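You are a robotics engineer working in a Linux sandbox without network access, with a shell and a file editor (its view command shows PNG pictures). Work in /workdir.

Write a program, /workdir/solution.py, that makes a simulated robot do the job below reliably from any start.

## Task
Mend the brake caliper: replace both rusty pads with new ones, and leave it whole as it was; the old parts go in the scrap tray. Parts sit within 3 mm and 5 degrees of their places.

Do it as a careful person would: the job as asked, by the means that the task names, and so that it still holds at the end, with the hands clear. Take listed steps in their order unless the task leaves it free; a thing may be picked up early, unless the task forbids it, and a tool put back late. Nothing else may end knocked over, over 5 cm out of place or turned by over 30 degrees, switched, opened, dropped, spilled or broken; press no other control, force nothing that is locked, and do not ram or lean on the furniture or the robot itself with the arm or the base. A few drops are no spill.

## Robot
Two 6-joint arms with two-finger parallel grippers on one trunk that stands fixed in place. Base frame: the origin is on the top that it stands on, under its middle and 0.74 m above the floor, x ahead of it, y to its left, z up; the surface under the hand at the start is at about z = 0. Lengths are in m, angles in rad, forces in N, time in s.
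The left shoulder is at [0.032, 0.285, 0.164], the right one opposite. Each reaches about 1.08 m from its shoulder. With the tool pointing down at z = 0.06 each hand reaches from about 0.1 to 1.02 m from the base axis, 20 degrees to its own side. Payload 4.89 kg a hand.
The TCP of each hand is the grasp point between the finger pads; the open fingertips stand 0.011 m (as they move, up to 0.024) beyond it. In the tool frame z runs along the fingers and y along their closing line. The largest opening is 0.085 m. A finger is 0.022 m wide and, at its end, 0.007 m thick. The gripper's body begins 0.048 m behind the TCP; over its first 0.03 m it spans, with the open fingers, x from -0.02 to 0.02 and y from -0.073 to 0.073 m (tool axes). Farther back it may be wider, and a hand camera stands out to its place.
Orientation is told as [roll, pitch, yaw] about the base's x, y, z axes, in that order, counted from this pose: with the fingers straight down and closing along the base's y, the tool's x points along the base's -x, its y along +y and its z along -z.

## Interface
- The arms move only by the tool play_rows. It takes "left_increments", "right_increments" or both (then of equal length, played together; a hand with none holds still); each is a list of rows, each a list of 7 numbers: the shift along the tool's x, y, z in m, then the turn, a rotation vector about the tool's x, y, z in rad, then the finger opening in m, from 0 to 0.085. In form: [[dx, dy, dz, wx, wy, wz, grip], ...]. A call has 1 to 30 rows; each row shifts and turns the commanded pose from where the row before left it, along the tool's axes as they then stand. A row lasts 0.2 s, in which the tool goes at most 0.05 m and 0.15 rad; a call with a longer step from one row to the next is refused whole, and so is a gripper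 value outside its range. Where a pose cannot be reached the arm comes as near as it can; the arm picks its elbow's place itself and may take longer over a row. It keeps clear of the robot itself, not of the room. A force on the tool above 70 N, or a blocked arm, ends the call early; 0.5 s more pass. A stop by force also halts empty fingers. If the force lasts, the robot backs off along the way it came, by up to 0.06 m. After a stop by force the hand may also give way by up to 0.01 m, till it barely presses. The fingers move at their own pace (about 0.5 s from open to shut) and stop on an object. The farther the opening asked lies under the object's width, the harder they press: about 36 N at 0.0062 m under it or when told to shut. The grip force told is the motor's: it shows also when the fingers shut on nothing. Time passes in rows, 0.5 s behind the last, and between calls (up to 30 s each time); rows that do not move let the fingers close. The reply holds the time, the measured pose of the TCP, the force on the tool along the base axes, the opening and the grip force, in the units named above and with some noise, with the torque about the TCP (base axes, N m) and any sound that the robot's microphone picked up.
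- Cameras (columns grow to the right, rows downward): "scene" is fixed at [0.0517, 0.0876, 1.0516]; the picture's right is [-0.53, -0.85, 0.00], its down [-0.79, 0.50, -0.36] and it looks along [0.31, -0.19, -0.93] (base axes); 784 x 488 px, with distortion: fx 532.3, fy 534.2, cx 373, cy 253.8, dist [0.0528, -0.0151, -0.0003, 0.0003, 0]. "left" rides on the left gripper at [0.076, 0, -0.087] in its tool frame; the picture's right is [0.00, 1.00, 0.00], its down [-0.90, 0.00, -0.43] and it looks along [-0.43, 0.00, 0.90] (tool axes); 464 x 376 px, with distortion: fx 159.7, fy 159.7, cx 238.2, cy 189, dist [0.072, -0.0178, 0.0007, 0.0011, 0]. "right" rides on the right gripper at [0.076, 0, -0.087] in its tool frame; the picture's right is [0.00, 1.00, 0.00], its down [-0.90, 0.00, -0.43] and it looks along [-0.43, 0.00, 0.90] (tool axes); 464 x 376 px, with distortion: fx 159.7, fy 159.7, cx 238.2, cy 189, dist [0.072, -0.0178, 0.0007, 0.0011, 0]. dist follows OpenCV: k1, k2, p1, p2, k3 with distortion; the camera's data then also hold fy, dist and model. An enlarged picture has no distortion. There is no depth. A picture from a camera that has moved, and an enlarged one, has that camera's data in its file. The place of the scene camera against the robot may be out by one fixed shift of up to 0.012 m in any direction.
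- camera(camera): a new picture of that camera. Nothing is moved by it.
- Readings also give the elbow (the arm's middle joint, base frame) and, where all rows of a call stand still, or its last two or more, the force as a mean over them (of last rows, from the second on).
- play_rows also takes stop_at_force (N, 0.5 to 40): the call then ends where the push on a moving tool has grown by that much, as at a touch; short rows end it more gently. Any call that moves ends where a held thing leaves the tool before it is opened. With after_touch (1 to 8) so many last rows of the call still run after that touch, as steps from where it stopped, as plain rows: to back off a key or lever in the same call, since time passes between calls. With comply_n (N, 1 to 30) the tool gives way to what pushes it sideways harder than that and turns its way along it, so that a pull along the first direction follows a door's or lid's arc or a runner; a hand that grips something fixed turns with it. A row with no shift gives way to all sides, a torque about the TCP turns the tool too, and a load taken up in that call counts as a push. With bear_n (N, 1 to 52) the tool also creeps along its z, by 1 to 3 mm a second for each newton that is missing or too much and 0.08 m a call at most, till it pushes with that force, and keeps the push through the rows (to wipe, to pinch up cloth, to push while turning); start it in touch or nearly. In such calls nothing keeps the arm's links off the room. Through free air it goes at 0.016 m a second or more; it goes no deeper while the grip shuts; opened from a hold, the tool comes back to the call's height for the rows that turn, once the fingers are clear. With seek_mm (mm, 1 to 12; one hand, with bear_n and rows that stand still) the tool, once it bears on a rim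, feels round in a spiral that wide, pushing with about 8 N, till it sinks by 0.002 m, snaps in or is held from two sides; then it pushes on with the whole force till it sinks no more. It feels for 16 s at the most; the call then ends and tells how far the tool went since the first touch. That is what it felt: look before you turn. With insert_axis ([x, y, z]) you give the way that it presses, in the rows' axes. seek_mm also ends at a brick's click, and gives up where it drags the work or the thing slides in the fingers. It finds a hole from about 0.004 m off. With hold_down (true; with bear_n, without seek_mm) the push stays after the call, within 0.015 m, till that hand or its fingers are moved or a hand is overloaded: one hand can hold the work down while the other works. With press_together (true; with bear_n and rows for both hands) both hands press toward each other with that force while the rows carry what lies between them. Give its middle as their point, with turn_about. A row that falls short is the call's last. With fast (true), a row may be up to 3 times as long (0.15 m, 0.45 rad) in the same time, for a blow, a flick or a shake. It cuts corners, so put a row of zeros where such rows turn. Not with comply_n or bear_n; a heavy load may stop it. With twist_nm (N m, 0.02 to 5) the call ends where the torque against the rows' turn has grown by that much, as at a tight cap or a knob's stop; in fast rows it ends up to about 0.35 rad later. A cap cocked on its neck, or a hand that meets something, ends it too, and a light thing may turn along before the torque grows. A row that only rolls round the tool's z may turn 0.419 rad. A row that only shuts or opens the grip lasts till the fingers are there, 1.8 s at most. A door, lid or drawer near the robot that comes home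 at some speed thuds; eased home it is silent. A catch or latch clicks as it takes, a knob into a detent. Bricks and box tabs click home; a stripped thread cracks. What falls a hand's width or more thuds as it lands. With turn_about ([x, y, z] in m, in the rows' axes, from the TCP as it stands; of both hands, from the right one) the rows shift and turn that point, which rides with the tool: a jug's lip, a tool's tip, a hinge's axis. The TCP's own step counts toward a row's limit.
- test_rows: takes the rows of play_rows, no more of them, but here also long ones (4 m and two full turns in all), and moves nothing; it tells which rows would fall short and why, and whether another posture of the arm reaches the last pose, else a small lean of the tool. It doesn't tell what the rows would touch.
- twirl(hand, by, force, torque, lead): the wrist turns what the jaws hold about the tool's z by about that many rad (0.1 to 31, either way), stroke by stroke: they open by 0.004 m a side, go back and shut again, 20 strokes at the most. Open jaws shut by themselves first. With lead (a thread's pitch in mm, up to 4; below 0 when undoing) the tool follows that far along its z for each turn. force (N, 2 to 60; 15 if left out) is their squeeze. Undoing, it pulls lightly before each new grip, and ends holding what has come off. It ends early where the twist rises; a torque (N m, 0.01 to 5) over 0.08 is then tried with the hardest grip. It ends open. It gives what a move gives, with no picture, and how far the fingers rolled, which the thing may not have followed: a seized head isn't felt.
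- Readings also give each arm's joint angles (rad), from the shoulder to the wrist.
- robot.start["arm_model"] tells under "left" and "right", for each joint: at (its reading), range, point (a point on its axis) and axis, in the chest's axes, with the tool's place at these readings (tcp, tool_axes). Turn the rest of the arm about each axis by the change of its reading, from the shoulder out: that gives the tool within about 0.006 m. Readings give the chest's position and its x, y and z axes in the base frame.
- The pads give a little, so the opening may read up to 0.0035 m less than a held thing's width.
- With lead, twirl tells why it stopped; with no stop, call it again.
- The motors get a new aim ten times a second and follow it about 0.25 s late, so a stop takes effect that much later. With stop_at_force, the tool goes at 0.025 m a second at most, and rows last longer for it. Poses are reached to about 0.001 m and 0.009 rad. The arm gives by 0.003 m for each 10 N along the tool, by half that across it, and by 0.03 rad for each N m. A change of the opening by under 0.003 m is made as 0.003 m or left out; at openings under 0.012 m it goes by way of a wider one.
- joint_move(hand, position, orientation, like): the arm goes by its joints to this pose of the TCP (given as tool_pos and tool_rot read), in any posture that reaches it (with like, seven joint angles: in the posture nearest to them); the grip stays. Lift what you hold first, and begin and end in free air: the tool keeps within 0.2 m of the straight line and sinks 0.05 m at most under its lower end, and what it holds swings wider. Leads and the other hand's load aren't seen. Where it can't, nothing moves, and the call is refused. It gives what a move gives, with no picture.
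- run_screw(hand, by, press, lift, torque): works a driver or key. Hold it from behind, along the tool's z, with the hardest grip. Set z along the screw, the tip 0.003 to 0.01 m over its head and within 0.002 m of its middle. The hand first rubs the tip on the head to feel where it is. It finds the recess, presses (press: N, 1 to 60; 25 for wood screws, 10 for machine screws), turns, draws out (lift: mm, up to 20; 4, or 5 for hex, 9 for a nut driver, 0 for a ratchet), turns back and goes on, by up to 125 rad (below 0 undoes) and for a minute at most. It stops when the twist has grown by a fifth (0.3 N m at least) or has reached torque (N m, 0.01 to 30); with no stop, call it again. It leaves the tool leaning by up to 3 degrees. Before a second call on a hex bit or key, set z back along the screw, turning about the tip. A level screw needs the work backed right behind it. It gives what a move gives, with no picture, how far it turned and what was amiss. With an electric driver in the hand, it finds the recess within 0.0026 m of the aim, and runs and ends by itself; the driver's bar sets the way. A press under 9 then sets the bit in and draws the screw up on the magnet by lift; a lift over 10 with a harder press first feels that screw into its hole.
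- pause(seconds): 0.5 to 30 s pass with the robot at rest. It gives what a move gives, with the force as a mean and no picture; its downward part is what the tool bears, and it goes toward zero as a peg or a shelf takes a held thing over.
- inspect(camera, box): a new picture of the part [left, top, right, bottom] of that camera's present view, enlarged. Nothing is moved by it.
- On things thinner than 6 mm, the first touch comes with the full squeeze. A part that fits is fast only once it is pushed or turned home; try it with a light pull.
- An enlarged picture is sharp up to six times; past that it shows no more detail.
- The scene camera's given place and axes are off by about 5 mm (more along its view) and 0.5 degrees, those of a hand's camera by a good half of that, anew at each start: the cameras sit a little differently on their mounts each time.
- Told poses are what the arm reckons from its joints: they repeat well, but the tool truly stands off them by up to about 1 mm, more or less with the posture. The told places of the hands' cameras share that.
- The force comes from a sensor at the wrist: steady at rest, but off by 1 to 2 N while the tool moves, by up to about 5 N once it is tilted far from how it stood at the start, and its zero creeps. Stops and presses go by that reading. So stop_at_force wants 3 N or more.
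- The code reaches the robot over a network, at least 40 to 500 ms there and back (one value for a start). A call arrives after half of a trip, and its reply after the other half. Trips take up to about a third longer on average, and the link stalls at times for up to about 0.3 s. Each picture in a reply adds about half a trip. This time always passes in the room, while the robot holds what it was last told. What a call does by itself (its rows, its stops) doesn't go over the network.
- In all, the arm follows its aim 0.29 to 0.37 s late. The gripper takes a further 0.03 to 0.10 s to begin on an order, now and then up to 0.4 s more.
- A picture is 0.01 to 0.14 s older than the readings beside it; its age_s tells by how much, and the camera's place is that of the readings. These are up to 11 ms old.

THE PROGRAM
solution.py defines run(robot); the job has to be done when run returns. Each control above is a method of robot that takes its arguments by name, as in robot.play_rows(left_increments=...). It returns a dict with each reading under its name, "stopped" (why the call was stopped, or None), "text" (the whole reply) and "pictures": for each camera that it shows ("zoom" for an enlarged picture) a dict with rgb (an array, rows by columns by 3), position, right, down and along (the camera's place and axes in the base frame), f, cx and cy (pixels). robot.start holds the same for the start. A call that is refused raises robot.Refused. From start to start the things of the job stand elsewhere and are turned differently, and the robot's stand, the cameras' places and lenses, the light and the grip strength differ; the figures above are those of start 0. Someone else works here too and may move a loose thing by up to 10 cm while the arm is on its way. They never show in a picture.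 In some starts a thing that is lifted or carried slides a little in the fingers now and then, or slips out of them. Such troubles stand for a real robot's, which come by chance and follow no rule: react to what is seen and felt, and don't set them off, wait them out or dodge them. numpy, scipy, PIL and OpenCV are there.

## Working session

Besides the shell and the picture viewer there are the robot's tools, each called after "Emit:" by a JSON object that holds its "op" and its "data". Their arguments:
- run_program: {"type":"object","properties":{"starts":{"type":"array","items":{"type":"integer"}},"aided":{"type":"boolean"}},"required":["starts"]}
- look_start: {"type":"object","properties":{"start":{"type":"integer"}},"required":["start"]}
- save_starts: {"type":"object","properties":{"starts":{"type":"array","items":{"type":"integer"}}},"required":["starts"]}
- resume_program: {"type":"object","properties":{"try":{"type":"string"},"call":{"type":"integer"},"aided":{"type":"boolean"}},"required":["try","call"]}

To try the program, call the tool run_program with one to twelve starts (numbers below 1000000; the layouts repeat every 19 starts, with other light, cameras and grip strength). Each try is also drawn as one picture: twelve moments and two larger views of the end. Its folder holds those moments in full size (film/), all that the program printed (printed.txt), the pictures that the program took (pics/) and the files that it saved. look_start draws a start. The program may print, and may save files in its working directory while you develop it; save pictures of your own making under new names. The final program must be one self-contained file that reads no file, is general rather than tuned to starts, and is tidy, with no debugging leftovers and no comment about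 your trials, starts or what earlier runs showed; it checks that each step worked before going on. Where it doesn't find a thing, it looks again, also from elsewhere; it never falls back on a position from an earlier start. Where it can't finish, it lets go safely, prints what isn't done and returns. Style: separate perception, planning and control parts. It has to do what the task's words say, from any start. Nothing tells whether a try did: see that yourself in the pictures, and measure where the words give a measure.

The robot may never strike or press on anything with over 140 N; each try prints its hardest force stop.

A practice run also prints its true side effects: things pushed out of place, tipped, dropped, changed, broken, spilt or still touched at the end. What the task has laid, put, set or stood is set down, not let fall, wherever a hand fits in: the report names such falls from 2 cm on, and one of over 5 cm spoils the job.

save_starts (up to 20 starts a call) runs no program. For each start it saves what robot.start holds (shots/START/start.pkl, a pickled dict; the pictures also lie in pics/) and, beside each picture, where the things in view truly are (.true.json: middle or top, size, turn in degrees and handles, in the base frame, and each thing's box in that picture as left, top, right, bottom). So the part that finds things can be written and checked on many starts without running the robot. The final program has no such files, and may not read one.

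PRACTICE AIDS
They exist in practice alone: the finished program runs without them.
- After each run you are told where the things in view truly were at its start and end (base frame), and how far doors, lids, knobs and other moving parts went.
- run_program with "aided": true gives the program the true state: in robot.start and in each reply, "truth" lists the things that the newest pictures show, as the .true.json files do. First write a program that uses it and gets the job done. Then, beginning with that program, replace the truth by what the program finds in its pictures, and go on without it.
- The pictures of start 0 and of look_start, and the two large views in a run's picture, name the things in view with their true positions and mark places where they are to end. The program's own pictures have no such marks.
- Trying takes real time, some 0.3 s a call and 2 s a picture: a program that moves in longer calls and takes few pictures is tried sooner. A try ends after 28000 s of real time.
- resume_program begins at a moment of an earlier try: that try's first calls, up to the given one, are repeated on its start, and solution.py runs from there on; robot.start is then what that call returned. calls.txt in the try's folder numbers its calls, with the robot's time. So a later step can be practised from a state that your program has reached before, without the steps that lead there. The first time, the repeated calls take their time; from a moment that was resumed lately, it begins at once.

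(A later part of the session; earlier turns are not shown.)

```bash
cd /workdir && ls -la . src dev && cat src/10_geometry.py src/15_shapes.py src/18_things.py
```

```text
.:
total 52
drwxr-xr-x  8 agent agent 4096 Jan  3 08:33 .
drwxr-xr-x 22 root  root  4096 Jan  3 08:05 ..
drwxr-xr-x  2 agent agent 4096 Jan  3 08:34 dev
-rw-r--r--  1 agent agent  333 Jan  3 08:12 mont.py
drwxr-xr-x  2 agent agent 4096 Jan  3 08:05 pics
drwxr-xr-x 10 agent agent 4096 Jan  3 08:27 runs
drwxr-xr-x 21 agent agent 4096 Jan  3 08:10 shots
-rw-r--r--  1 agent agent  646 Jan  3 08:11 show_truth.py
-rw-r--r--  1 agent agent 5314 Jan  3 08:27 solution.py
drwxr-xr-x  2 agent agent 4096 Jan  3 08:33 src
drwxr-xr-x  3 agent agent 4096 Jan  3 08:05 start0

dev:
total 72
drwxr-xr-x 2 agent agent 4096 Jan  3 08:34 .
drwxr-xr-x 8 agent agent 4096 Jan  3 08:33 ..
-rw-r--r-- 1 agent agent 2470 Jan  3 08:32 cal0.py
-rw-r--r-- 1 agent agent 1436 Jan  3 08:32 col.py
-rw-r--r-- 1 agent agent 6969 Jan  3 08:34 dims.py
-rw-r--r-- 1 agent agent  862 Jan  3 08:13 e1.py
-rw-r--r-- 1 agent agent 1178 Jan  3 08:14 e2.py
-rw-r--r-- 1 agent agent 2349 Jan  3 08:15 e3.py
-rw-r--r-- 1 agent agent 1730 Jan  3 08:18 e4.py
-rw-r--r-- 1 agent agent 2584 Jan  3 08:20 e5.py
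-rw-r--r-- 1 agent agent 3861 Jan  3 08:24 e6.py
-rw-r--r-- 1 agent agent 1486 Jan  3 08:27 e7.py
-rw-r--r-- 1 agent agent 1877 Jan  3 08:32 geo.py
-rw-r--r-- 1 agent agent  176 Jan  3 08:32 m0.npy
-rw-r--r-- 1 agent agent  958 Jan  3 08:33 t1.py
-rw-r--r-- 1 agent agent  913 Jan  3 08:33 v.py
-rw-r--r-- 1 agent agent 3828 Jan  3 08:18 xlib.py

src:
total 32
drwxr-xr-x 2 agent agent  4096 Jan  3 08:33 .
drwxr-xr-x 8 agent agent  4096 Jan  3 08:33 ..
-rw-r--r-- 1 agent agent  3797 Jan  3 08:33 10_geometry.py
-rw-r--r-- 1 agent agent  2615 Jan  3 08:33 15_shapes.py
-rw-r--r-- 1 agent agent  2005 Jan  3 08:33 18_things.py
-rw-r--r-- 1 agent agent 10613 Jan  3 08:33 20_vision.py
"""Replace the two pads of a brake caliper.

One hand holds the caliper down while the other draws the retaining pins.  The pins and
the anti-rattle plate wait on the bench, the rusty pads are laid in the scrap tray, and
the new pads, the plate and the pins go in as the leaflet shows.

The file has five parts: geometry, perception, planning, control and the job itself.
"""
import itertools

import cv2
import numpy as np
from scipy import ndimage
from scipy.spatial import ConvexHull
from scipy.spatial.transform import Rotation

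# ======================================================================================
# Geometry: poses (4 x 4 matrices, metres) and the shapes of the things
# ======================================================================================

MM = 1e-3
X, Y, Z = np.eye(3)


def turn(axis, degrees):
    return Rotation.from_rotvec(np.asarray(axis, float) * np.radians(degrees)).as_matrix()


def pose(position=(0, 0, 0), rotation=None):
    result = np.eye(4)
    result[:3, 3] = position
    if rotation is not None:
        result[:3, :3] = rotation
    return result


def inverse(frame):
    return pose(-frame[:3, :3].T @ frame[:3, 3], frame[:3, :3].T)


def apply(frame, points):
    return np.asarray(points) @ frame[:3, :3].T + frame[:3, 3]


def shifted(frame, offset):
    """The frame moved along the base's axes."""
    return pose(offset) @ frame


def nudge(step):
    """The pose for a shift and a rotation vector, given as six numbers."""
    return pose(step[:3], Rotation.from_rotvec(step[3:]).as_matrix())


def rotvec(rotation):
    return Rotation.from_matrix(rotation).as_rotvec()


def unit(vector):
    return vector / max(np.linalg.norm(vector), 1e-12)


def angle(a, b):
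    """The angle between two directions, in degrees."""
    return np.degrees(np.arccos(np.clip(unit(a) @ unit(b), -1, 1)))


def heading(vector):
    return np.degrees(np.arctan2(vector[1], vector[0]))


def apart(a, b):
    """The distance (m) and the turn (degrees) between two poses."""
    return (np.linalg.norm(a[:3, 3] - b[:3, 3]),
            np.degrees(np.linalg.norm(rotvec(a[:3, :3].T @ b[:3, :3]))))


def between(a, b, share):
    """The pose that share of the way from a to b."""
    spin = Rotation.from_rotvec(share * rotvec(a[:3, :3].T @ b[:3, :3])).as_matrix()
    return pose(a[:3, 3] + share * (b[:3, 3] - a[:3, 3]), a[:3, :3] @ spin)


class Solid:
    """A convex piece of one colour.  Its outline is made of points, its bulk of planes."""

    def __init__(self, colour, points, bulk=None):
        self.colour = colour
        self.points = np.asarray(points, float) * MM
        hull = ConvexHull(self.points if bulk is None else np.asarray(bulk, float) * MM)
        self.planes = np.unique(hull.equations.round(7), axis=0)


def box(colour, xs, ys, zs, fillet=0.0):
    """A block between the given limits (mm), with rounded edges."""
    limits = np.sort(np.array([xs, ys, zs], float))
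    corners = np.array(list(itertools.product(*limits)))
    if not fillet:
        return Solid(colour, corners)
    outward = np.sign(corners - limits.mean(1))
    ways = np.array([unit(np.array(w, float)) * (1 + 0.03 * (sum(w) > 1))
                     for w in itertools.product((0, 1), repeat=3) if any(w)])
    points = corners[:, None] + fillet * outward[:, None] * (ways - 1)
    return Solid(colour, points.reshape(-1, 3), corners)


def turned(colour, axis, centre, profile, sides=16):
    """A round piece along an axis (0, 1 or 2); profile lists (place on the axis, radius)."""
    phi = np.arange(sides) * 2 * np.pi / sides
    ring = np.c_[np.cos(phi), np.sin(phi)] * 1.01
    return Solid(colour, np.vstack([np.insert(centre + radius * ring, axis, at, axis=1)
                                    for at, radius in profile]))


def caliper_shape():
    """x runs along the pins, away from their heads; the origin is on the bench."""
    solids = [box('wood', (-75, 75), (-100, 100), (0, 12), 1.5),
              turned('brass', 2, (42, -59), [(112, 5.5), (118, 5.5), (129, 2.5)], 8)]
    for side in (-1, 1):
        solids += [box('red', (28 * side, 55 * side), (-71, 71), (40, 112), 4),
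                   box('red', (-28, 28), (39 * side, 71 * side), (100, 112), 1.5),
                   box('red', (-15.5, 15.5), (53.5 * side, 59.5 * side), (112, 115)),
                   box('red', (12 * side, 28 * side), (-39, 39), (40, 50)),
                   turned('red', 0, (26 * side, 119), [(-43.5, 7.5), (-29, 7.5)]),
                   turned('red', 0, (26 * side, 119), [(29, 8), (50, 8)])]
        for end in (-1, 1):
            solids += [
                box('red', (12 * side, 28 * side), (39 * end, 71 * end), (40, 100), 1.5),
                box('steel', (12 * side, 21 * side), (34 * end, 39 * end), (50, 104)),
                box('wood', (30 * side, 52 * side), (46 * end, 66 * end), (12, 40)),
                turned('red', 0, (20 * end, 76), [(55 * side, 16), (60 * side, 15)], 12),
                turned('dark', 0, (56 * end, 98), [(55 * side, 5.5), (61 * side, 5.5)], 6)]
    return solids


def pad_shape(colour, lining):
    """x points to the lining, z to the tab; the origin is amid the back plate's foot."""
    return [box(colour, (-2.5, 2.5), (-38, 38), (0, 61), 0.8),
            box(colour, (-2.5, 2.5), (-35, 35), (61, 78), 0.8),
            box(colour, (-2.5, 2.5), (-14, 14), (78, 92), 1.0),
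            box('dark', (2.5, 2.5 + lining), (-31, 31), (3, 54), 0.8)]


def tray_shape():
    solids = [box('dark', (-82, 82), (-102, 102), (0, 4))]
    for side in (-1, 1):
        solids += [box('dark', (80 * side, 85 * side), (-97, 97), (0, 28)),
                   box('dark', (-77, 77), (100 * side, 105 * side), (0, 28))]
    return solids


SHAPES = {
    'caliper': caliper_shape(),
    'pin': [turned('brass', 0, (0, 0), [(-7.5, 5.2), (-6.7, 6), (6.7, 6), (7.5, 5.2)]),
            turned('brass', 0, (0, 0), [(7.5, 3), (90.5, 3), (96.5, 1.1)])],
    'plate': [box('steel', (-19.5, 19.5), (-52, 52), (0, 2)),
              box('steel', (-10, 10), (-10, 10), (2, 22), 2.5)],
    'rusty pad': pad_shape('rust', 3),
    'new pad': pad_shape('blue', 11),
    'stand': [box('wood', (-48, 48), (-52, 52), (0, 8)),
              box('wood', (-20, 20), (-48, 48), (8, 34)),
              box('wood', (-48, -41), (-52, 52), (8, 34)),
              box('wood', (41, 48), (-52, 52), (8, 34))],
    'tray': tray_shape(),
}


class Thing:
    """A shape at a place.  Its pose is None while nobody knows where it is."""

    def __init__(self, kind, place=None, solids=None):
        self.kind = kind
        self.pose = place
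        self.solids = solids or SHAPES[kind]
        self.points = np.vstack([solid.points for solid in self.solids])
        self.planes = np.vstack([solid.planes for solid in self.solids]).astype(np.float32)
        self.first_plane = np.cumsum([0] + [len(solid.planes) for solid in self.solids[:-1]])
        self.colours = np.array([solid.colour for solid in self.solids])
        self.middle = (self.points.min(0) + self.points.max(0)) / 2
        self.radius = np.linalg.norm(self.points - self.middle, axis=1).max()

    def at(self, place):
        """A copy of the thing at another place."""
        other = Thing.__new__(Thing)
        other.__dict__.update(self.__dict__, pose=place)
        return other

    @property
    def centre(self):
        return apply(self.pose, self.middle)

    def hits(self, origin, rays, margin=0.0):
        """How far along each ray each solid begins (rays x solids); inf for a miss."""
        offset = (self.planes[:, :3] @ apply(inverse(self.pose), origin) + self.planes[:, 3]
                  - margin).astype(np.float32)
        slope = self.planes[:, :3] @ (rays @ self.pose[:3, :3]).T.astype(np.float32)
        slope[slope == 0] = 1e-12
        reach = -offset[:, None] / slope
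        enter = np.maximum.reduceat(np.where(slope < 0, reach, -np.inf), self.first_plane)
        leave = np.minimum.reduceat(np.where(slope > 0, reach, np.inf), self.first_plane)
        return np.where((enter < leave) & (enter > 0), enter, np.inf).T

    def distance(self, points):
        """About how far each point is from the thing; below zero inside it."""
        local = apply(inverse(self.pose), points).astype(np.float32)
        beyond = self.planes[:, :3] @ local.T + self.planes[:, 3:]
        return np.maximum.reduceat(beyond, self.first_plane).min(0)
```

```bash
cd /workdir && cat src/20_vision.py dev/v.py dev/geo.py
```

```text
# ======================================================================================
# Perception: pictures, colours, and fitting the shapes to them
# ======================================================================================

# Hue range (degrees) and least saturation of each paint, with the bench taken as grey.
PAINTS = {'red': (-16, 8, 0.36), 'rust': (8.5, 24, 0.26), 'wood': (24, 41, 0.25),
          'brass': (41, 85, 0.2), 'blue': (195, 240, 0.38)}


def bench_tint(rgb):
    """The colour of the bench in a picture that shows much of it, with green as 1."""
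    hsv = cv2.cvtColor(rgb, cv2.COLOR_RGB2HSV)
    grey = rgb[(hsv[..., 1] < 95) & (hsv[..., 2] > 70) & (hsv[..., 2] < 210)].astype(float)
    return np.median(grey / grey[:, 1:2], axis=0) if len(grey) else np.ones(3)


class Lens:
    """What is learnt about one camera: its colour cast, and how it sits on its mount."""

    def __init__(self):
        self.tint = np.ones(3)
        self.mount = np.zeros(6)


class View:
    """One picture without distortion.  screens are the robot's parts that hide some of it."""

    def __init__(self, picture, lens, screens=()):
        axes = np.array([picture['right'], picture['down'], picture['along']]).T
        self.told = pose(picture['position'], Rotation.from_matrix(axes).as_matrix())
        self.focal = picture['f']
        self.middle = np.array([picture['cx'], picture['cy']])
        self.rgb = np.asarray(picture['rgb'], np.uint8)
        self.size = np.array(self.rgb.shape[1::-1])
        self.lens = lens
        self.screens = list(screens)
        self._layers = {}

    @property
    def pose(self):
        return self.told @ nudge(self.lens.mount)

    def project(self, points):
        local = apply(inverse(self.pose), points)
        return local[..., :2] / np.maximum(local[..., 2:], 1e-3) * self.focal + self.middle

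    def rays(self, pixels):
        """The directions of the pixels, each of depth 1."""
        flat = (np.atleast_2d(pixels) - self.middle) / self.focal
        return np.c_[flat, np.ones(len(flat))] @ self.pose[:3, :3].T

    def on_level(self, pixels, height):
        """Where the pixels lie if they show something at that height."""
        eye, rays = self.pose[:3, 3], self.rays(pixels)
        return eye + rays * ((height - eye[2]) / np.minimum(rays[:, 2:], -1e-3))

    def shows(self, pixels, border=0):
        return np.all((pixels >= border) & (pixels <= self.size - 1 - border), axis=-1)

    def layer(self, name):
        """'steel': the balanced picture.  A paint: how surely (0 to 1) each pixel has it."""
        if name not in self._layers:
            self._layers[name] = self._make_layer(name)
        return self._layers[name]

    def _make_layer(self, name):
        if name == 'steel':
            balanced = (self.rgb / (255 * self.lens.tint)).astype(np.float32)
            return cv2.GaussianBlur(balanced, (0, 0), 0.7)
        hue, saturation, value = cv2.split(cv2.cvtColor(self.layer('steel'), cv2.COLOR_RGB2HSV))
        low, high, least = PAINTS[name]
        off = np.abs((hue - (low + high) / 2 + 180) % 360 - 180)
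        return (np.clip(0.5 + ((high - low) / 2 - off) / 5, 0, 1)
                * np.clip(0.5 + (saturation - least) / 0.14, 0, 1)
                * np.clip((saturation * value - 0.03) / 0.04, 0, 1))

    def sample(self, name, pixels):
        pixels = pixels.astype(np.float32)
        return cv2.remap(self.layer(name), pixels[..., 0], pixels[..., 1], cv2.INTER_LINEAR,
                         borderMode=cv2.BORDER_REPLICATE)


def first_hits(things, eye, rays, margin=0.0):
    """The depth and the colour of what each ray meets first."""
    depth, colour = np.full(len(rays), np.inf), np.full(len(rays), '', '<U8')
    ways = rays / np.linalg.norm(rays, axis=1, keepdims=True)
    for thing in things:
        near = np.flatnonzero(np.linalg.norm(np.cross(ways, thing.centre - eye), axis=1)
                              < thing.radius + 2 * margin)
        if len(near):
            hits = thing.hits(eye, rays[near], margin)
            nearer = hits.min(1) < depth[near]
            depth[near[nearer]] = hits.min(1)[nearer]
            colour[near[nearer]] = thing.colours[hits.argmin(1)[nearer]]
    return depth, colour


def outline(thing, paint, view, others, spacing):
    """Points of the thing where the paint's patch should end, and its outward directions."""
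    eye = view.pose[:3, 3]
    points, normals, owners = [], [], []
    for index, solid in enumerate(thing.solids):
        if solid.colour != paint and thing.kind == 'caliper':
            continue
        corners = apply(thing.pose, solid.points)
        pixels = view.project(corners)
        ring = cv2.convexHull(pixels.astype(np.float32), returnPoints=False)[:, 0]
        ends = np.roll(ring, -1)
        sides = pixels[ends] - pixels[ring]
        lengths = np.linalg.norm(sides, axis=1) + 1e-9
        run = np.r_[0, np.cumsum(lengths)]
        marks = np.arange(0.5, run[-1], max(spacing, run[-1] / 400))
        side = np.searchsorted(run, marks) - 1
        share = ((marks - run[side]) / lengths[side])[:, None]
        points.append(corners[ring[side]] * (1 - share) + corners[ends[side]] * share)
        normals.append(sides[side, ::-1] * [1, -1] / lengths[side, None])
        owners.append(np.full(len(marks), index))
    points, normals, owners = np.vstack(points), np.vstack(normals), np.concatenate(owners)
    shown = view.shows(view.project(points), 3)
    points, normals, owners = points[shown], normals[shown], owners[shown]

    own = thing.hits(eye, points - eye, 0.5 * MM)
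    own[np.arange(len(owners)), owners] = np.inf
    depth, behind = first_hits([*others, *view.screens], eye, points - eye, 0.3 * MM)
    behind = np.where(own.min(1) < depth, thing.colours[own.argmin(1)], behind)
    painted = thing.colours[owners] == paint
    edge = (painted != (behind == paint)) | (paint == 'steel')
    keep = edge & (np.minimum(depth, own.min(1)) > 1)
    return points[keep], np.where(painted[:, None], normals, -normals)[keep]


def find_edges(view, paint, pixels, normals, reach):
    """How far along each direction the patch truly ends, and how plainly (0 to 1)."""
    steps = np.arange(-reach - 3, reach + 4)
    line = view.sample(paint, pixels[:, None] + steps[:, None] * normals[:, None])
    fall = (line[:, :-4] + line[:, 1:-3] - line[:, 3:-1] - line[:, 4:]) / 2
    if paint == 'steel':
        fall = np.linalg.norm(fall, axis=2)
        fall = fall / (fall + 0.12)
    steps = steps[3:-3]
    peaks = (fall[:, 1:-1] >= fall[:, :-2]) & (fall[:, 1:-1] >= fall[:, 2:])
    best = (peaks * fall[:, 1:-1] * np.exp(-0.5 * (steps / reach) ** 2)).argmax(1)
    rows = np.arange(len(best))
    before, here, after = (fall[rows, best + k] for k in range(3))
    fine = np.clip(0.5 * (after - before) / np.maximum(2 * here - before - after, 1e-6), -0.5, 0.5)
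    return steps[best] + fine, np.clip((here - 0.2) / 0.4, 0, 1) * peaks[rows, best]


def edge_equations(thing, paint, view, others, reach):
    """Misses of the outline (pixels), their weights, and how they change with the thing's
    pose (about its centre, in base axes) and with the camera's mount."""
    camera = view.pose
    scale = view.focal / np.linalg.norm(thing.centre - camera[:3, 3])
    reach = int(np.clip(reach * scale, 3, 40))
    points, normals = outline(thing, paint, view, others, 4 + reach / 4)
    if len(points) == 0:
        return np.zeros(0), np.zeros(0), np.zeros((0, 6)), np.zeros((0, 6))
    misses, plain = find_edges(view, paint, view.project(points), normals, reach)
    local = apply(inverse(camera), points)
    slope = np.c_[normals, -np.sum(normals * local[:, :2], 1) / local[:, 2]]
    slope *= view.focal / local[:, 2:]
    in_base = slope @ camera[:3, :3].T
    return (misses, plain, np.c_[in_base, np.cross(points - thing.centre, in_base)],
            -np.c_[slope, np.cross(local, slope)])


def robust_step(slopes, misses, weights, offset, spread):
    """The step that best closes the misses, while offset + step stays about within spread."""
    step = np.zeros(len(spread))
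    for _ in range(4):
        left = misses - slopes @ step
        usual = max(1.5 * np.median(np.abs(left[weights > 0])), 0.8) if weights.any() else 1.0
        trust = weights / (1 + (left / (2 * usual)) ** 2) / (3 * usual) ** 2
        step = np.linalg.solve(slopes.T @ (slopes * trust[:, None]) + np.diag(spread ** -2.0),
                               slopes.T @ (misses * trust) - offset / spread ** 2)
    return step


def moved(thing, step):
    """The thing after a shift and a turn about its centre."""
    return thing.at(pose(thing.centre) @ nudge(step) @ pose(-thing.centre) @ thing.pose)


PAINT_OF = {'caliper': 'red', 'pin': 'brass', 'plate': 'steel', 'rusty pad': 'rust',
            'new pad': 'blue', 'stand': 'wood'}
LEVEL = np.array([0.03, 0.03, 1e-5, 1e-5, 1e-5, 0.5])   # may only slide and turn on its support
FREE = np.array([0.02, 0.02, 0.02, 0.3, 0.3, 0.3])
MOUNT_PLAY = np.array([0.002, 0.002, 0.003, 0.004, 0.004, 0.004])


def fit(thing, views, others=(), spread=FREE, reach=0.008, axes=np.eye(3)):
    """Fit the thing's outline to the views.  spread tells how far it may shift along and turn
    about the axes.  Returns the thing at its new place and the share of its outline seen."""
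    paint, offset = PAINT_OF[thing.kind], np.zeros(6)
    to_base = np.kron(np.eye(2), axes)
    for span in np.geomspace(reach, 0.8 * MM, 7):
        misses, weights, slopes, _ = map(np.concatenate, zip(*[
            edge_equations(thing, paint, view, others, span) for view in views]))
        if weights.sum() < 6:
            return thing, 0.0
        step = robust_step(slopes @ to_base, misses, weights, offset, spread)
        thing, offset = moved(thing, to_base @ step), offset + step
    return thing, float(np.mean((weights > 0.3) & (np.abs(misses) < 2.0)))


def fit_with_mount(thing, views, others=()):
    """Fit a thing that stands on the bench together with the mount of the views' camera."""
    lens = views[0].lens
    for span in np.geomspace(8 * MM, 1 * MM, 8):
        misses, weights, by_pose, by_mount = map(np.concatenate, zip(*[
            edge_equations(thing, PAINT_OF[thing.kind], view, others, span) for view in views]))
        step = robust_step(np.c_[by_pose, by_mount], misses, weights * 0.2,
                           np.r_[np.zeros(6), lens.mount], np.r_[LEVEL, MOUNT_PLAY])
        thing, lens.mount = moved(thing, step[:6]), lens.mount + step[6:]
    return thing, float(np.mean((weights > 0.3) & (np.abs(misses) < 2.0)))


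import glob, json, time, pickle, os
for _f in sorted(glob.glob('/workdir/src/*.py')): exec(compile(open(_f).read(), _f, 'exec'))
from geo import load, show
def overlay(view, things, paints=None, full=False, s=1, others=()):
    im = cv2.resize(view.rgb, None, fx=s, fy=s, interpolation=cv2.INTER_CUBIC)
    for k, t in enumerate(things):
        if full:
            for so in t.solids:
                px = (view.project(apply(t.pose, so.points)) + .5) * s - .5
                cv2.polylines(im, [(cv2.convexHull(np.clip(px,-9000,9000).astype(np.float32)) * 16).astype(np.int32)], True, (0, 255, 0), 1, cv2.LINE_AA, 4)
        else:
            P, n = outline(t, paints[k] if paints else PAINT_OF[t.kind], view, [o for o in things if o is not t]+list(others), 4)
            for u in (view.project(P) + .5) * s - .5: cv2.circle(im, tuple((u * 16).astype(int)), 12, (0, 255, 0), -1, cv2.LINE_AA, 4)
    return im
import numpy as np, cv2, json, glob
from scipy.spatial.transform import Rotation
np.set_printoptions(precision=4, suppress=True, linewidth=200)
def load(path):
    d = json.load(open(path[:-4] + '.json')); d['rgb'] = cv2.imread(path)[:, :, ::-1].copy(); return d
def cam(d, m=np.zeros(6)):
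    R = Rotation.from_matrix(np.array([d['right'], d['down'], d['along']]).T).as_matrix()
    return R @ Rotation.from_rotvec(m[3:]).as_matrix(), np.array(d['position']) + R @ m[:3]
def proj(d, P, m=np.zeros(6)):
    R, t = cam(d, m); q = (P - t) @ R
    return q[..., :2] / q[..., 2:] * d['f'] + [d['cx'], d['cy']]
def rect(d, o, ex, ey, hx, hy, s, m=np.zeros(6), grid=10):
    a = np.arange(-hx * s, hx * s + 1) / s; b = np.arange(-hy * s, hy * s + 1) / s
    P = np.array(o) + (a[None, :, None] * np.array(ex) + b[:, None, None] * np.array(ey)) * 1e-3
    u = proj(d, P, m).astype(np.float32)
    im = cv2.remap(d['rgb'], u[..., 0], u[..., 1], cv2.INTER_CUBIC); g = im.copy()
    for v in range(-(hx // grid) * grid, hx + 1, grid):
        x = int((v + hx) * s); g[:, x] = (0, 255, 255); cv2.putText(im, str(v), (x + 1, 10), 0, 0.35, (0, 255, 0)); cv2.putText(g, str(v), (x + 1, 10), 0, 0.35, (0, 255, 0))
    for v in range(-(hy // grid) * grid, hy + 1, grid):
        y = int((v + hy) * s); g[y] = (0, 255, 255); cv2.putText(im, str(v), (0, y - 1), 0, 0.35, (0, 255, 0)); cv2.putText(g, str(v), (0, y - 1), 0, 0.35, (0, 255, 0))
    return (0.7 * im + 0.3 * g).astype(np.uint8)
def show(ims, cols=2, out='/tmp/a.png'):
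    h = max(i.shape[0] for i in ims); w = max(i.shape[1] for i in ims); rows = -(-len(ims) // cols)
    W = np.zeros((h * rows, w * cols, 3), np.uint8)
    for k, i in enumerate(ims):
        if i.ndim == 2: i = np.dstack([i] * 3)
        W[k // cols * h:k // cols * h + i.shape[0], k % cols * w:k % cols * w + i.shape[1]] = i
    cv2.imwrite(out, W[:, :, ::-1])
```

```bash
cd /workdir && cat dev/xlib.py dev/e6.py dev/e7.py; ls runs runs/*
```

```text
import numpy as np, cv2, pickle
from scipy.spatial.transform import Rotation as Rot
np.set_printoptions(precision=4, suppress=True, linewidth=200)
R0 = np.diag([-1., 1., -1.])
def rpy(r, p, y): return Rot.from_euler('xyz', [r, p, y]).as_matrix() @ R0
def down(yaw, pitch=0., roll=0.): return rpy(np.radians(roll), np.radians(pitch), np.radians(yaw))
LOG = []
class Arm:
    def __init__(s, robot, side):
        s.robot, s.side = robot, side
        s.take(robot.start); s.grip = min(0.085, s.width); s.cp, s.cR = s.p.copy(), s.R.copy()
    def take(s, r):
        s.r = r
        for k in r:
            if 'sound' in k or 'heard' in k: print('  SOUND', k, r[k])
        if s.side + '_tool_pos' in r:
            s.p = np.array(r[s.side + '_tool_pos']); s.R = rpy(*r[s.side + '_tool_rot'])
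            s.F = np.array(r[s.side + '_contact_force']); s.width = r[s.side + '_gripper_width']
            s.T = np.array(r[s.side + '_wrist_torque'])
            s.q = np.array(r[s.side + '_joint angles'])
        return r
    def rows(s, rows, **kw):
        for i in range(0, len(rows), 30):
            r = s.take(s.robot.play_rows(**{s.side + '_increments': [list(map(float, x)) for x in rows[i:i + 30]]}, **kw))
            if r['stopped']: 
                print('STOP', r['stopped'][:90])
                if 'as much as was asked' not in r['stopped']: save(); raise RuntimeError(r['stopped'])
                break
        return r
    def move(s, p, R=None, grip=None, step=0.03, turn=0.12, settle=1, **kw):
        R = s.cR if R is None else R
        if grip is not None: s.grip = grip
        d = np.array(p) - s.cp; w = Rot.from_matrix(s.cR.T @ R).as_rotvec()
        n = int(max(1, np.ceil(np.linalg.norm(d) / step), np.ceil(np.linalg.norm(w) / turn)))
        rows = []; p0 = s.p.copy()
        for k in range(n):
            Rk = s.cR @ Rot.from_rotvec(w * k / n).as_matrix()
            rows.append([*(Rk.T @ d / n), *(w / n), s.grip])
        rows += [[0] * 6 + [s.grip]] * settle
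        r = s.rows(rows, **kw)
        s.cp, s.cR = (s.cp + d * ((s.p - p0) @ d) / max(d @ d, 1e-12), R) if r['stopped'] else (np.array(p, float), R)
        print(s.side, 'move', np.array(p), 'err mm', np.round((s.p - p) * 1e3,1), 'mrad', Rot.from_matrix(s.R @ R.T).as_rotvec().round(3) * 1e3, 'F', s.F, 'w', s.width, 't', r['clock'])
        return r
    def jaws(s, g):
        s.grip = g
        r = s.rows([[0] * 6 + [g]] * 3)
        print(s.side, 'jaws', g, s.width, r[s.side + '_grip_force'], s.p, s.F)
        return r
    def shot(s, tag=''):
        r = s.robot.camera(camera=s.side); pic = r['pictures'][s.side]
        LOG.append(dict(tag=tag, side=s.side, pic=pic, p=s.p, R=s.R, width=s.width)); s.pic = pic
        return pic
    def zoom(s, box, tag=''):
        r = s.robot.inspect(camera=s.side, box=[int(round(b)) for b in box]); pic = r['pictures']['zoom']
        LOG.append(dict(tag=tag, side=s.side, pic=pic, p=s.p, R=s.R, width=s.width))
        return pic
    def zoom_at(s, P, radius, tag=''):
        c = s.p + s.R @ [0.076, 0, -0.087]
        A = s.R @ np.array([[0, 1, 0], [-.903, 0, -.4297], [-.4297, 0, .903]]).T
        q = A.T @ (np.array(P) - c); x = q[:2] / q[2]; r2 = x @ x
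        u = x * (1 + .072 * r2 - .0178 * r2 * r2) * 159.7 + [238.2, 189]
        h = max(31, radius / q[2] * 159.7); w = h * 464 / 376
        u = np.clip(u, [w, h], [464 - w, 376 - h])
        return s.zoom([u[0] - w, u[1] - h, u[0] + w, u[1] + h], tag)
    def view(s, target, dist, yaw, pitch=0., up=20.):
        R = down(yaw, pitch)
        a = np.radians(25.45 - up)
        d = R @ [-np.sin(a), 0, np.cos(a)]
        p = np.array(target) - d * dist - R @ [0.076, 0, -0.087]
        s.move(p, R)
def save(): pickle.dump(LOG, open('log.pkl', 'wb'))
def truth(r, name): return [t for t in r['truth'] if t['name'] == name]
def run(robot):
    cal = np.array(truth(robot.start, 'anti-rattle plate')[0]['centre']); cal[2] = 0
    R = Arm(robot, 'right'); L = Arm(robot, 'left')
    def tr(*names):
        r = robot.camera(camera='right')
        for name in names:
            for t in truth(r, name): print('   TRUE', t['name'], (np.array(t['centre'])-cal)*1e3, t['yaw'], t['tilt'])
    L.move([0.3, 0.4, 0.4], down(0), 0.0)
    L.move([0.25, 0.35, 0.3], down(-90))
    R.move([0.4, -0.25, 0.38], down(0))
    R.move([0.3, -0.1, 0.3], down(90))
    RL = down(-90, -45)
    tip = cal + [0.04, 0.06, 0.118]
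    P = tip - RL[:, 2] * 0.024
    L.move(P + [0, 0, 0.05], RL); L.move(P + [0, 0, 0.005], step=0.01)
    L.move(P + [0, 0, -0.01], step=0.001, stop_at_force=4)
    for i in range(3):
        L.move(L.cp + (L.F - [0, 0, 45]) * 0.00017, step=0.002)
    L.rows([[0]*7]*4, bear_n=45, hold_down=True, insert_axis=list(RL.T @ [0, 0, -1.])); print('LF', L.F)
    T = cal + [0, 0, 0.115]
    for k, y in enumerate((-0.026, 0.026)):
        H = cal + [-0.054, y, 0.119 + 0.0195]
        R.move(H + [0, 0, 0.05], down(180), 0.03)
        R.move(H, step=0.01); R.jaws(0.0)
        print('LF', R.r['left_contact_force']); assert R.r['left_contact_force'][2] > 30
        for d in (0.01, 0.05, 0.102):
            R.move(H + [-d, 0, 0], step=0.003)
        R.shot(); R.zoom_at(cal + [-0.05, y, 0.119], 0.02); R.zoom_at(cal + [-0.1, y, 0.119], 0.06);L.zoom_at(cal + [-0.1, y, 0.125], 0.06)
        tr('retaining pin', 'four-piston caliper')
        R.move(H + [-0.12, 0, 0.05]); 
        P = np.array([0.14 + 0.05 * k, -0.02, 0.0255])
        R.move(P + [0, 0, 0.15], down(90)); R.move(P + [0, 0, 0.01]); R.move(P + [0, 0, -0.005], step=0.001, stop_at_force=4)
        R.jaws(0.025); R.move(P + [0, 0, 0.05]); R.shot(); R.zoom_at([P[0], P[1] - 0.045, 0.005], 0.06); tr('retaining pin'); R.move(P + [0, 0, 0.2])
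    L.move(L.cp + [0, 0, 0.03], step=0.005); L.view(T, 0.3, -90, -60, 20)
    R.view(T, 0.2, 0, 0)
    R.view(T + [-0.04, 0, 0], 0.2, 0, -60, 30); R.shot(); R.zoom_at(T + [-0.04, 0, 0], 0.04);
    R.view(T, 0.2, 0, 0); R.zoom_at(T, 0.075)
    K = cal + [0, 0, 0.118 + 0.0235]
    R.move(K + [0, 0, 0.05], down(0), 0.04); R.move(K, step=0.01); R.shot(); R.jaws(0); R.move(K + [0, 0, 0.004], step=0.005); R.move(K + [0, 0, 0.05], step=0.005); R.shot(); L.zoom_at(cal + [0, 0, 0.16], 0.06)
    P = np.array([0.19, 0.09, 0.0295])
    R.move(P + [0, 0, 0.17]); R.move(P + [0, 0, 0.01]); R.move(P + [0, 0, -0.005], step=0.001, stop_at_force=4)
    R.jaws(0.04); R.move(P + [0, 0, 0.05]); R.shot(); R.move(P + [0, 0, 0.2]); tr('anti-rattle plate', 'retaining pin')
    R.view(T, 0.2, 0, 0, 25); R.zoom_at(T, 0.055)
    R.view(T, 0.2, 90, 0, 25); R.zoom_at(T, 0.055); tr('rusty pad')
    for k, x in enumerate((-0.0245, 0.0245)):
        G = cal + [x, 0, 0.124 + 0.0235]
        R.move(G + [0, 0, 0.05], down(90), 0.022); R.move(G, step=0.005, stop_at_force=6); R.shot(); R.jaws(0)
        for d in (0.005, 0.03, 0.09): R.move(G + [0, 0, d], step=0.005)
        R.shot(); L.shot(); L.zoom_at(G + [0, 0, 0.04], 0.07); tr('rusty pad')
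        P = np.array([0.33 + 0.06 * k, -0.2, 0.0975])
        R.move(P + [0, 0, 0.15]); R.move(P + [0, 0, 0.01], down(90)); R.move(P + [0, 0, -0.005], step=0.001, stop_at_force=4)
        R.jaws(0.025); R.move(P + [0, 0, 0.15]); R.shot(); tr('rusty pad')
    for yaw, pitch, up in ((90, 0, 25), (90, -30, 25), (0, 0, 25), (0, -25, 25), (0, 20, 25), (45, -25, 25)):
        R.view(T + [0, 0, -0.01], 0.21, yaw, pitch, up); R.zoom_at(T + [0, 0, -0.01], 0.05)
    for yaw in (0, 90, 180):
        R.view(T, 0.2, yaw, 0, 25); R.zoom_at(T, 0.08)
    S = np.array([0.201, -0.265, 0.05])
    R.move([0.3, -0.2, 0.3], down(90))
    for yaw, pitch in ((54, 0), (144, 0), (144, -35), (-36, 0)):
        R.view(S, 0.24, yaw, pitch, 25); R.zoom_at(S, 0.07)
    save()
def run(robot):
    cal = np.array([0.33, -0.01, 0])
    R = Arm(robot, 'right'); L = Arm(robot, 'left')
    def tr(*names):
        r = robot.camera(camera='right')
        for name in names:
            for t in truth(r, name): print('   TRUE', t['name'], (np.array(t['centre'])-cal)*1e3, t['yaw'], t['tilt'])
    T = cal + [0, 0, 0.115]
    for k, x in enumerate((-0.0245, 0.0245)):
        G = cal + [x, 0, 0.124 + 0.0235]
        R.move(G + [0, 0, 0.05], down(90), 0.022); R.move(G, step=0.005, stop_at_force=6); R.jaws(0)
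        for d in (0.003, 0.006, 0.01, 0.015, 0.02, 0.025, 0.03, 0.04, 0.05, 0.06, 0.09): R.move(G + [0, 0, d], step=0.003)
        R.shot(); L.shot(); L.zoom_at(G + [0, 0, 0.04], 0.07); tr('rusty pad')
        P = np.array([0.33 + 0.06 * k, -0.2, 0.0975])
        R.move(P + [0, 0, 0.15]); R.move(P + [0, 0, 0.01], down(90)); R.move(P + [0, 0, -0.005], step=0.001, stop_at_force=4)
        R.jaws(0.025); R.move(P + [0, 0, 0.15]); R.shot(); tr('rusty pad')
    for yaw, pitch, up in ((90, 0, 25), (90, -30, 25), (0, 0, 25), (0, -25, 25), (0, 20, 25), (45, -25, 25)):
        R.view(T + [0, 0, -0.01], 0.21, yaw, pitch, up); R.zoom_at(T + [0, 0, -0.01], 0.05)
    for yaw in (0, 90, 180):
        R.view(T, 0.2, yaw, 0, 25); R.zoom_at(T, 0.08)
    S = np.array([0.201, -0.265, 0.05])
    R.move([0.3, -0.2, 0.3], down(90))
    for yaw, pitch in ((54, 0), (144, 0), (144, -35), (-36, 0)):
        R.view(S, 0.24, yaw, pitch, 25); R.zoom_at(S, 0.07)
    save()
runs:
002_start14
003_start0
004_start0
005_start0
006_start0
007_start0
008_start0
009_start0

runs/002_start14:
calls.txt
film
film.png
pics
printed.txt
solution.py

runs/003_start0:
calls.txt
film
film.png
log.pkl
pics
printed.txt
solution.py

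runs/004_start0:
calls.txt
film
film.png
log.pkl
pics
printed.txt
solution.py

runs/005_start0:
calls.txt
film
film.png
log.pkl
pics
printed.txt
solution.py

runs/006_start0:
calls.txt
film
film.png
log.pkl
pics
printed.txt
solution.py

runs/007_start0:
calls.txt
film
film.png
log.pkl
pics
printed.txt
solution.py

runs/008_start0:
calls.txt
film
film.png
log.pkl
pics
printed.txt
solution.py

runs/009_start0:
calls.txt
film
film.png
log.pkl
pics
printed.txt
solution.py
```

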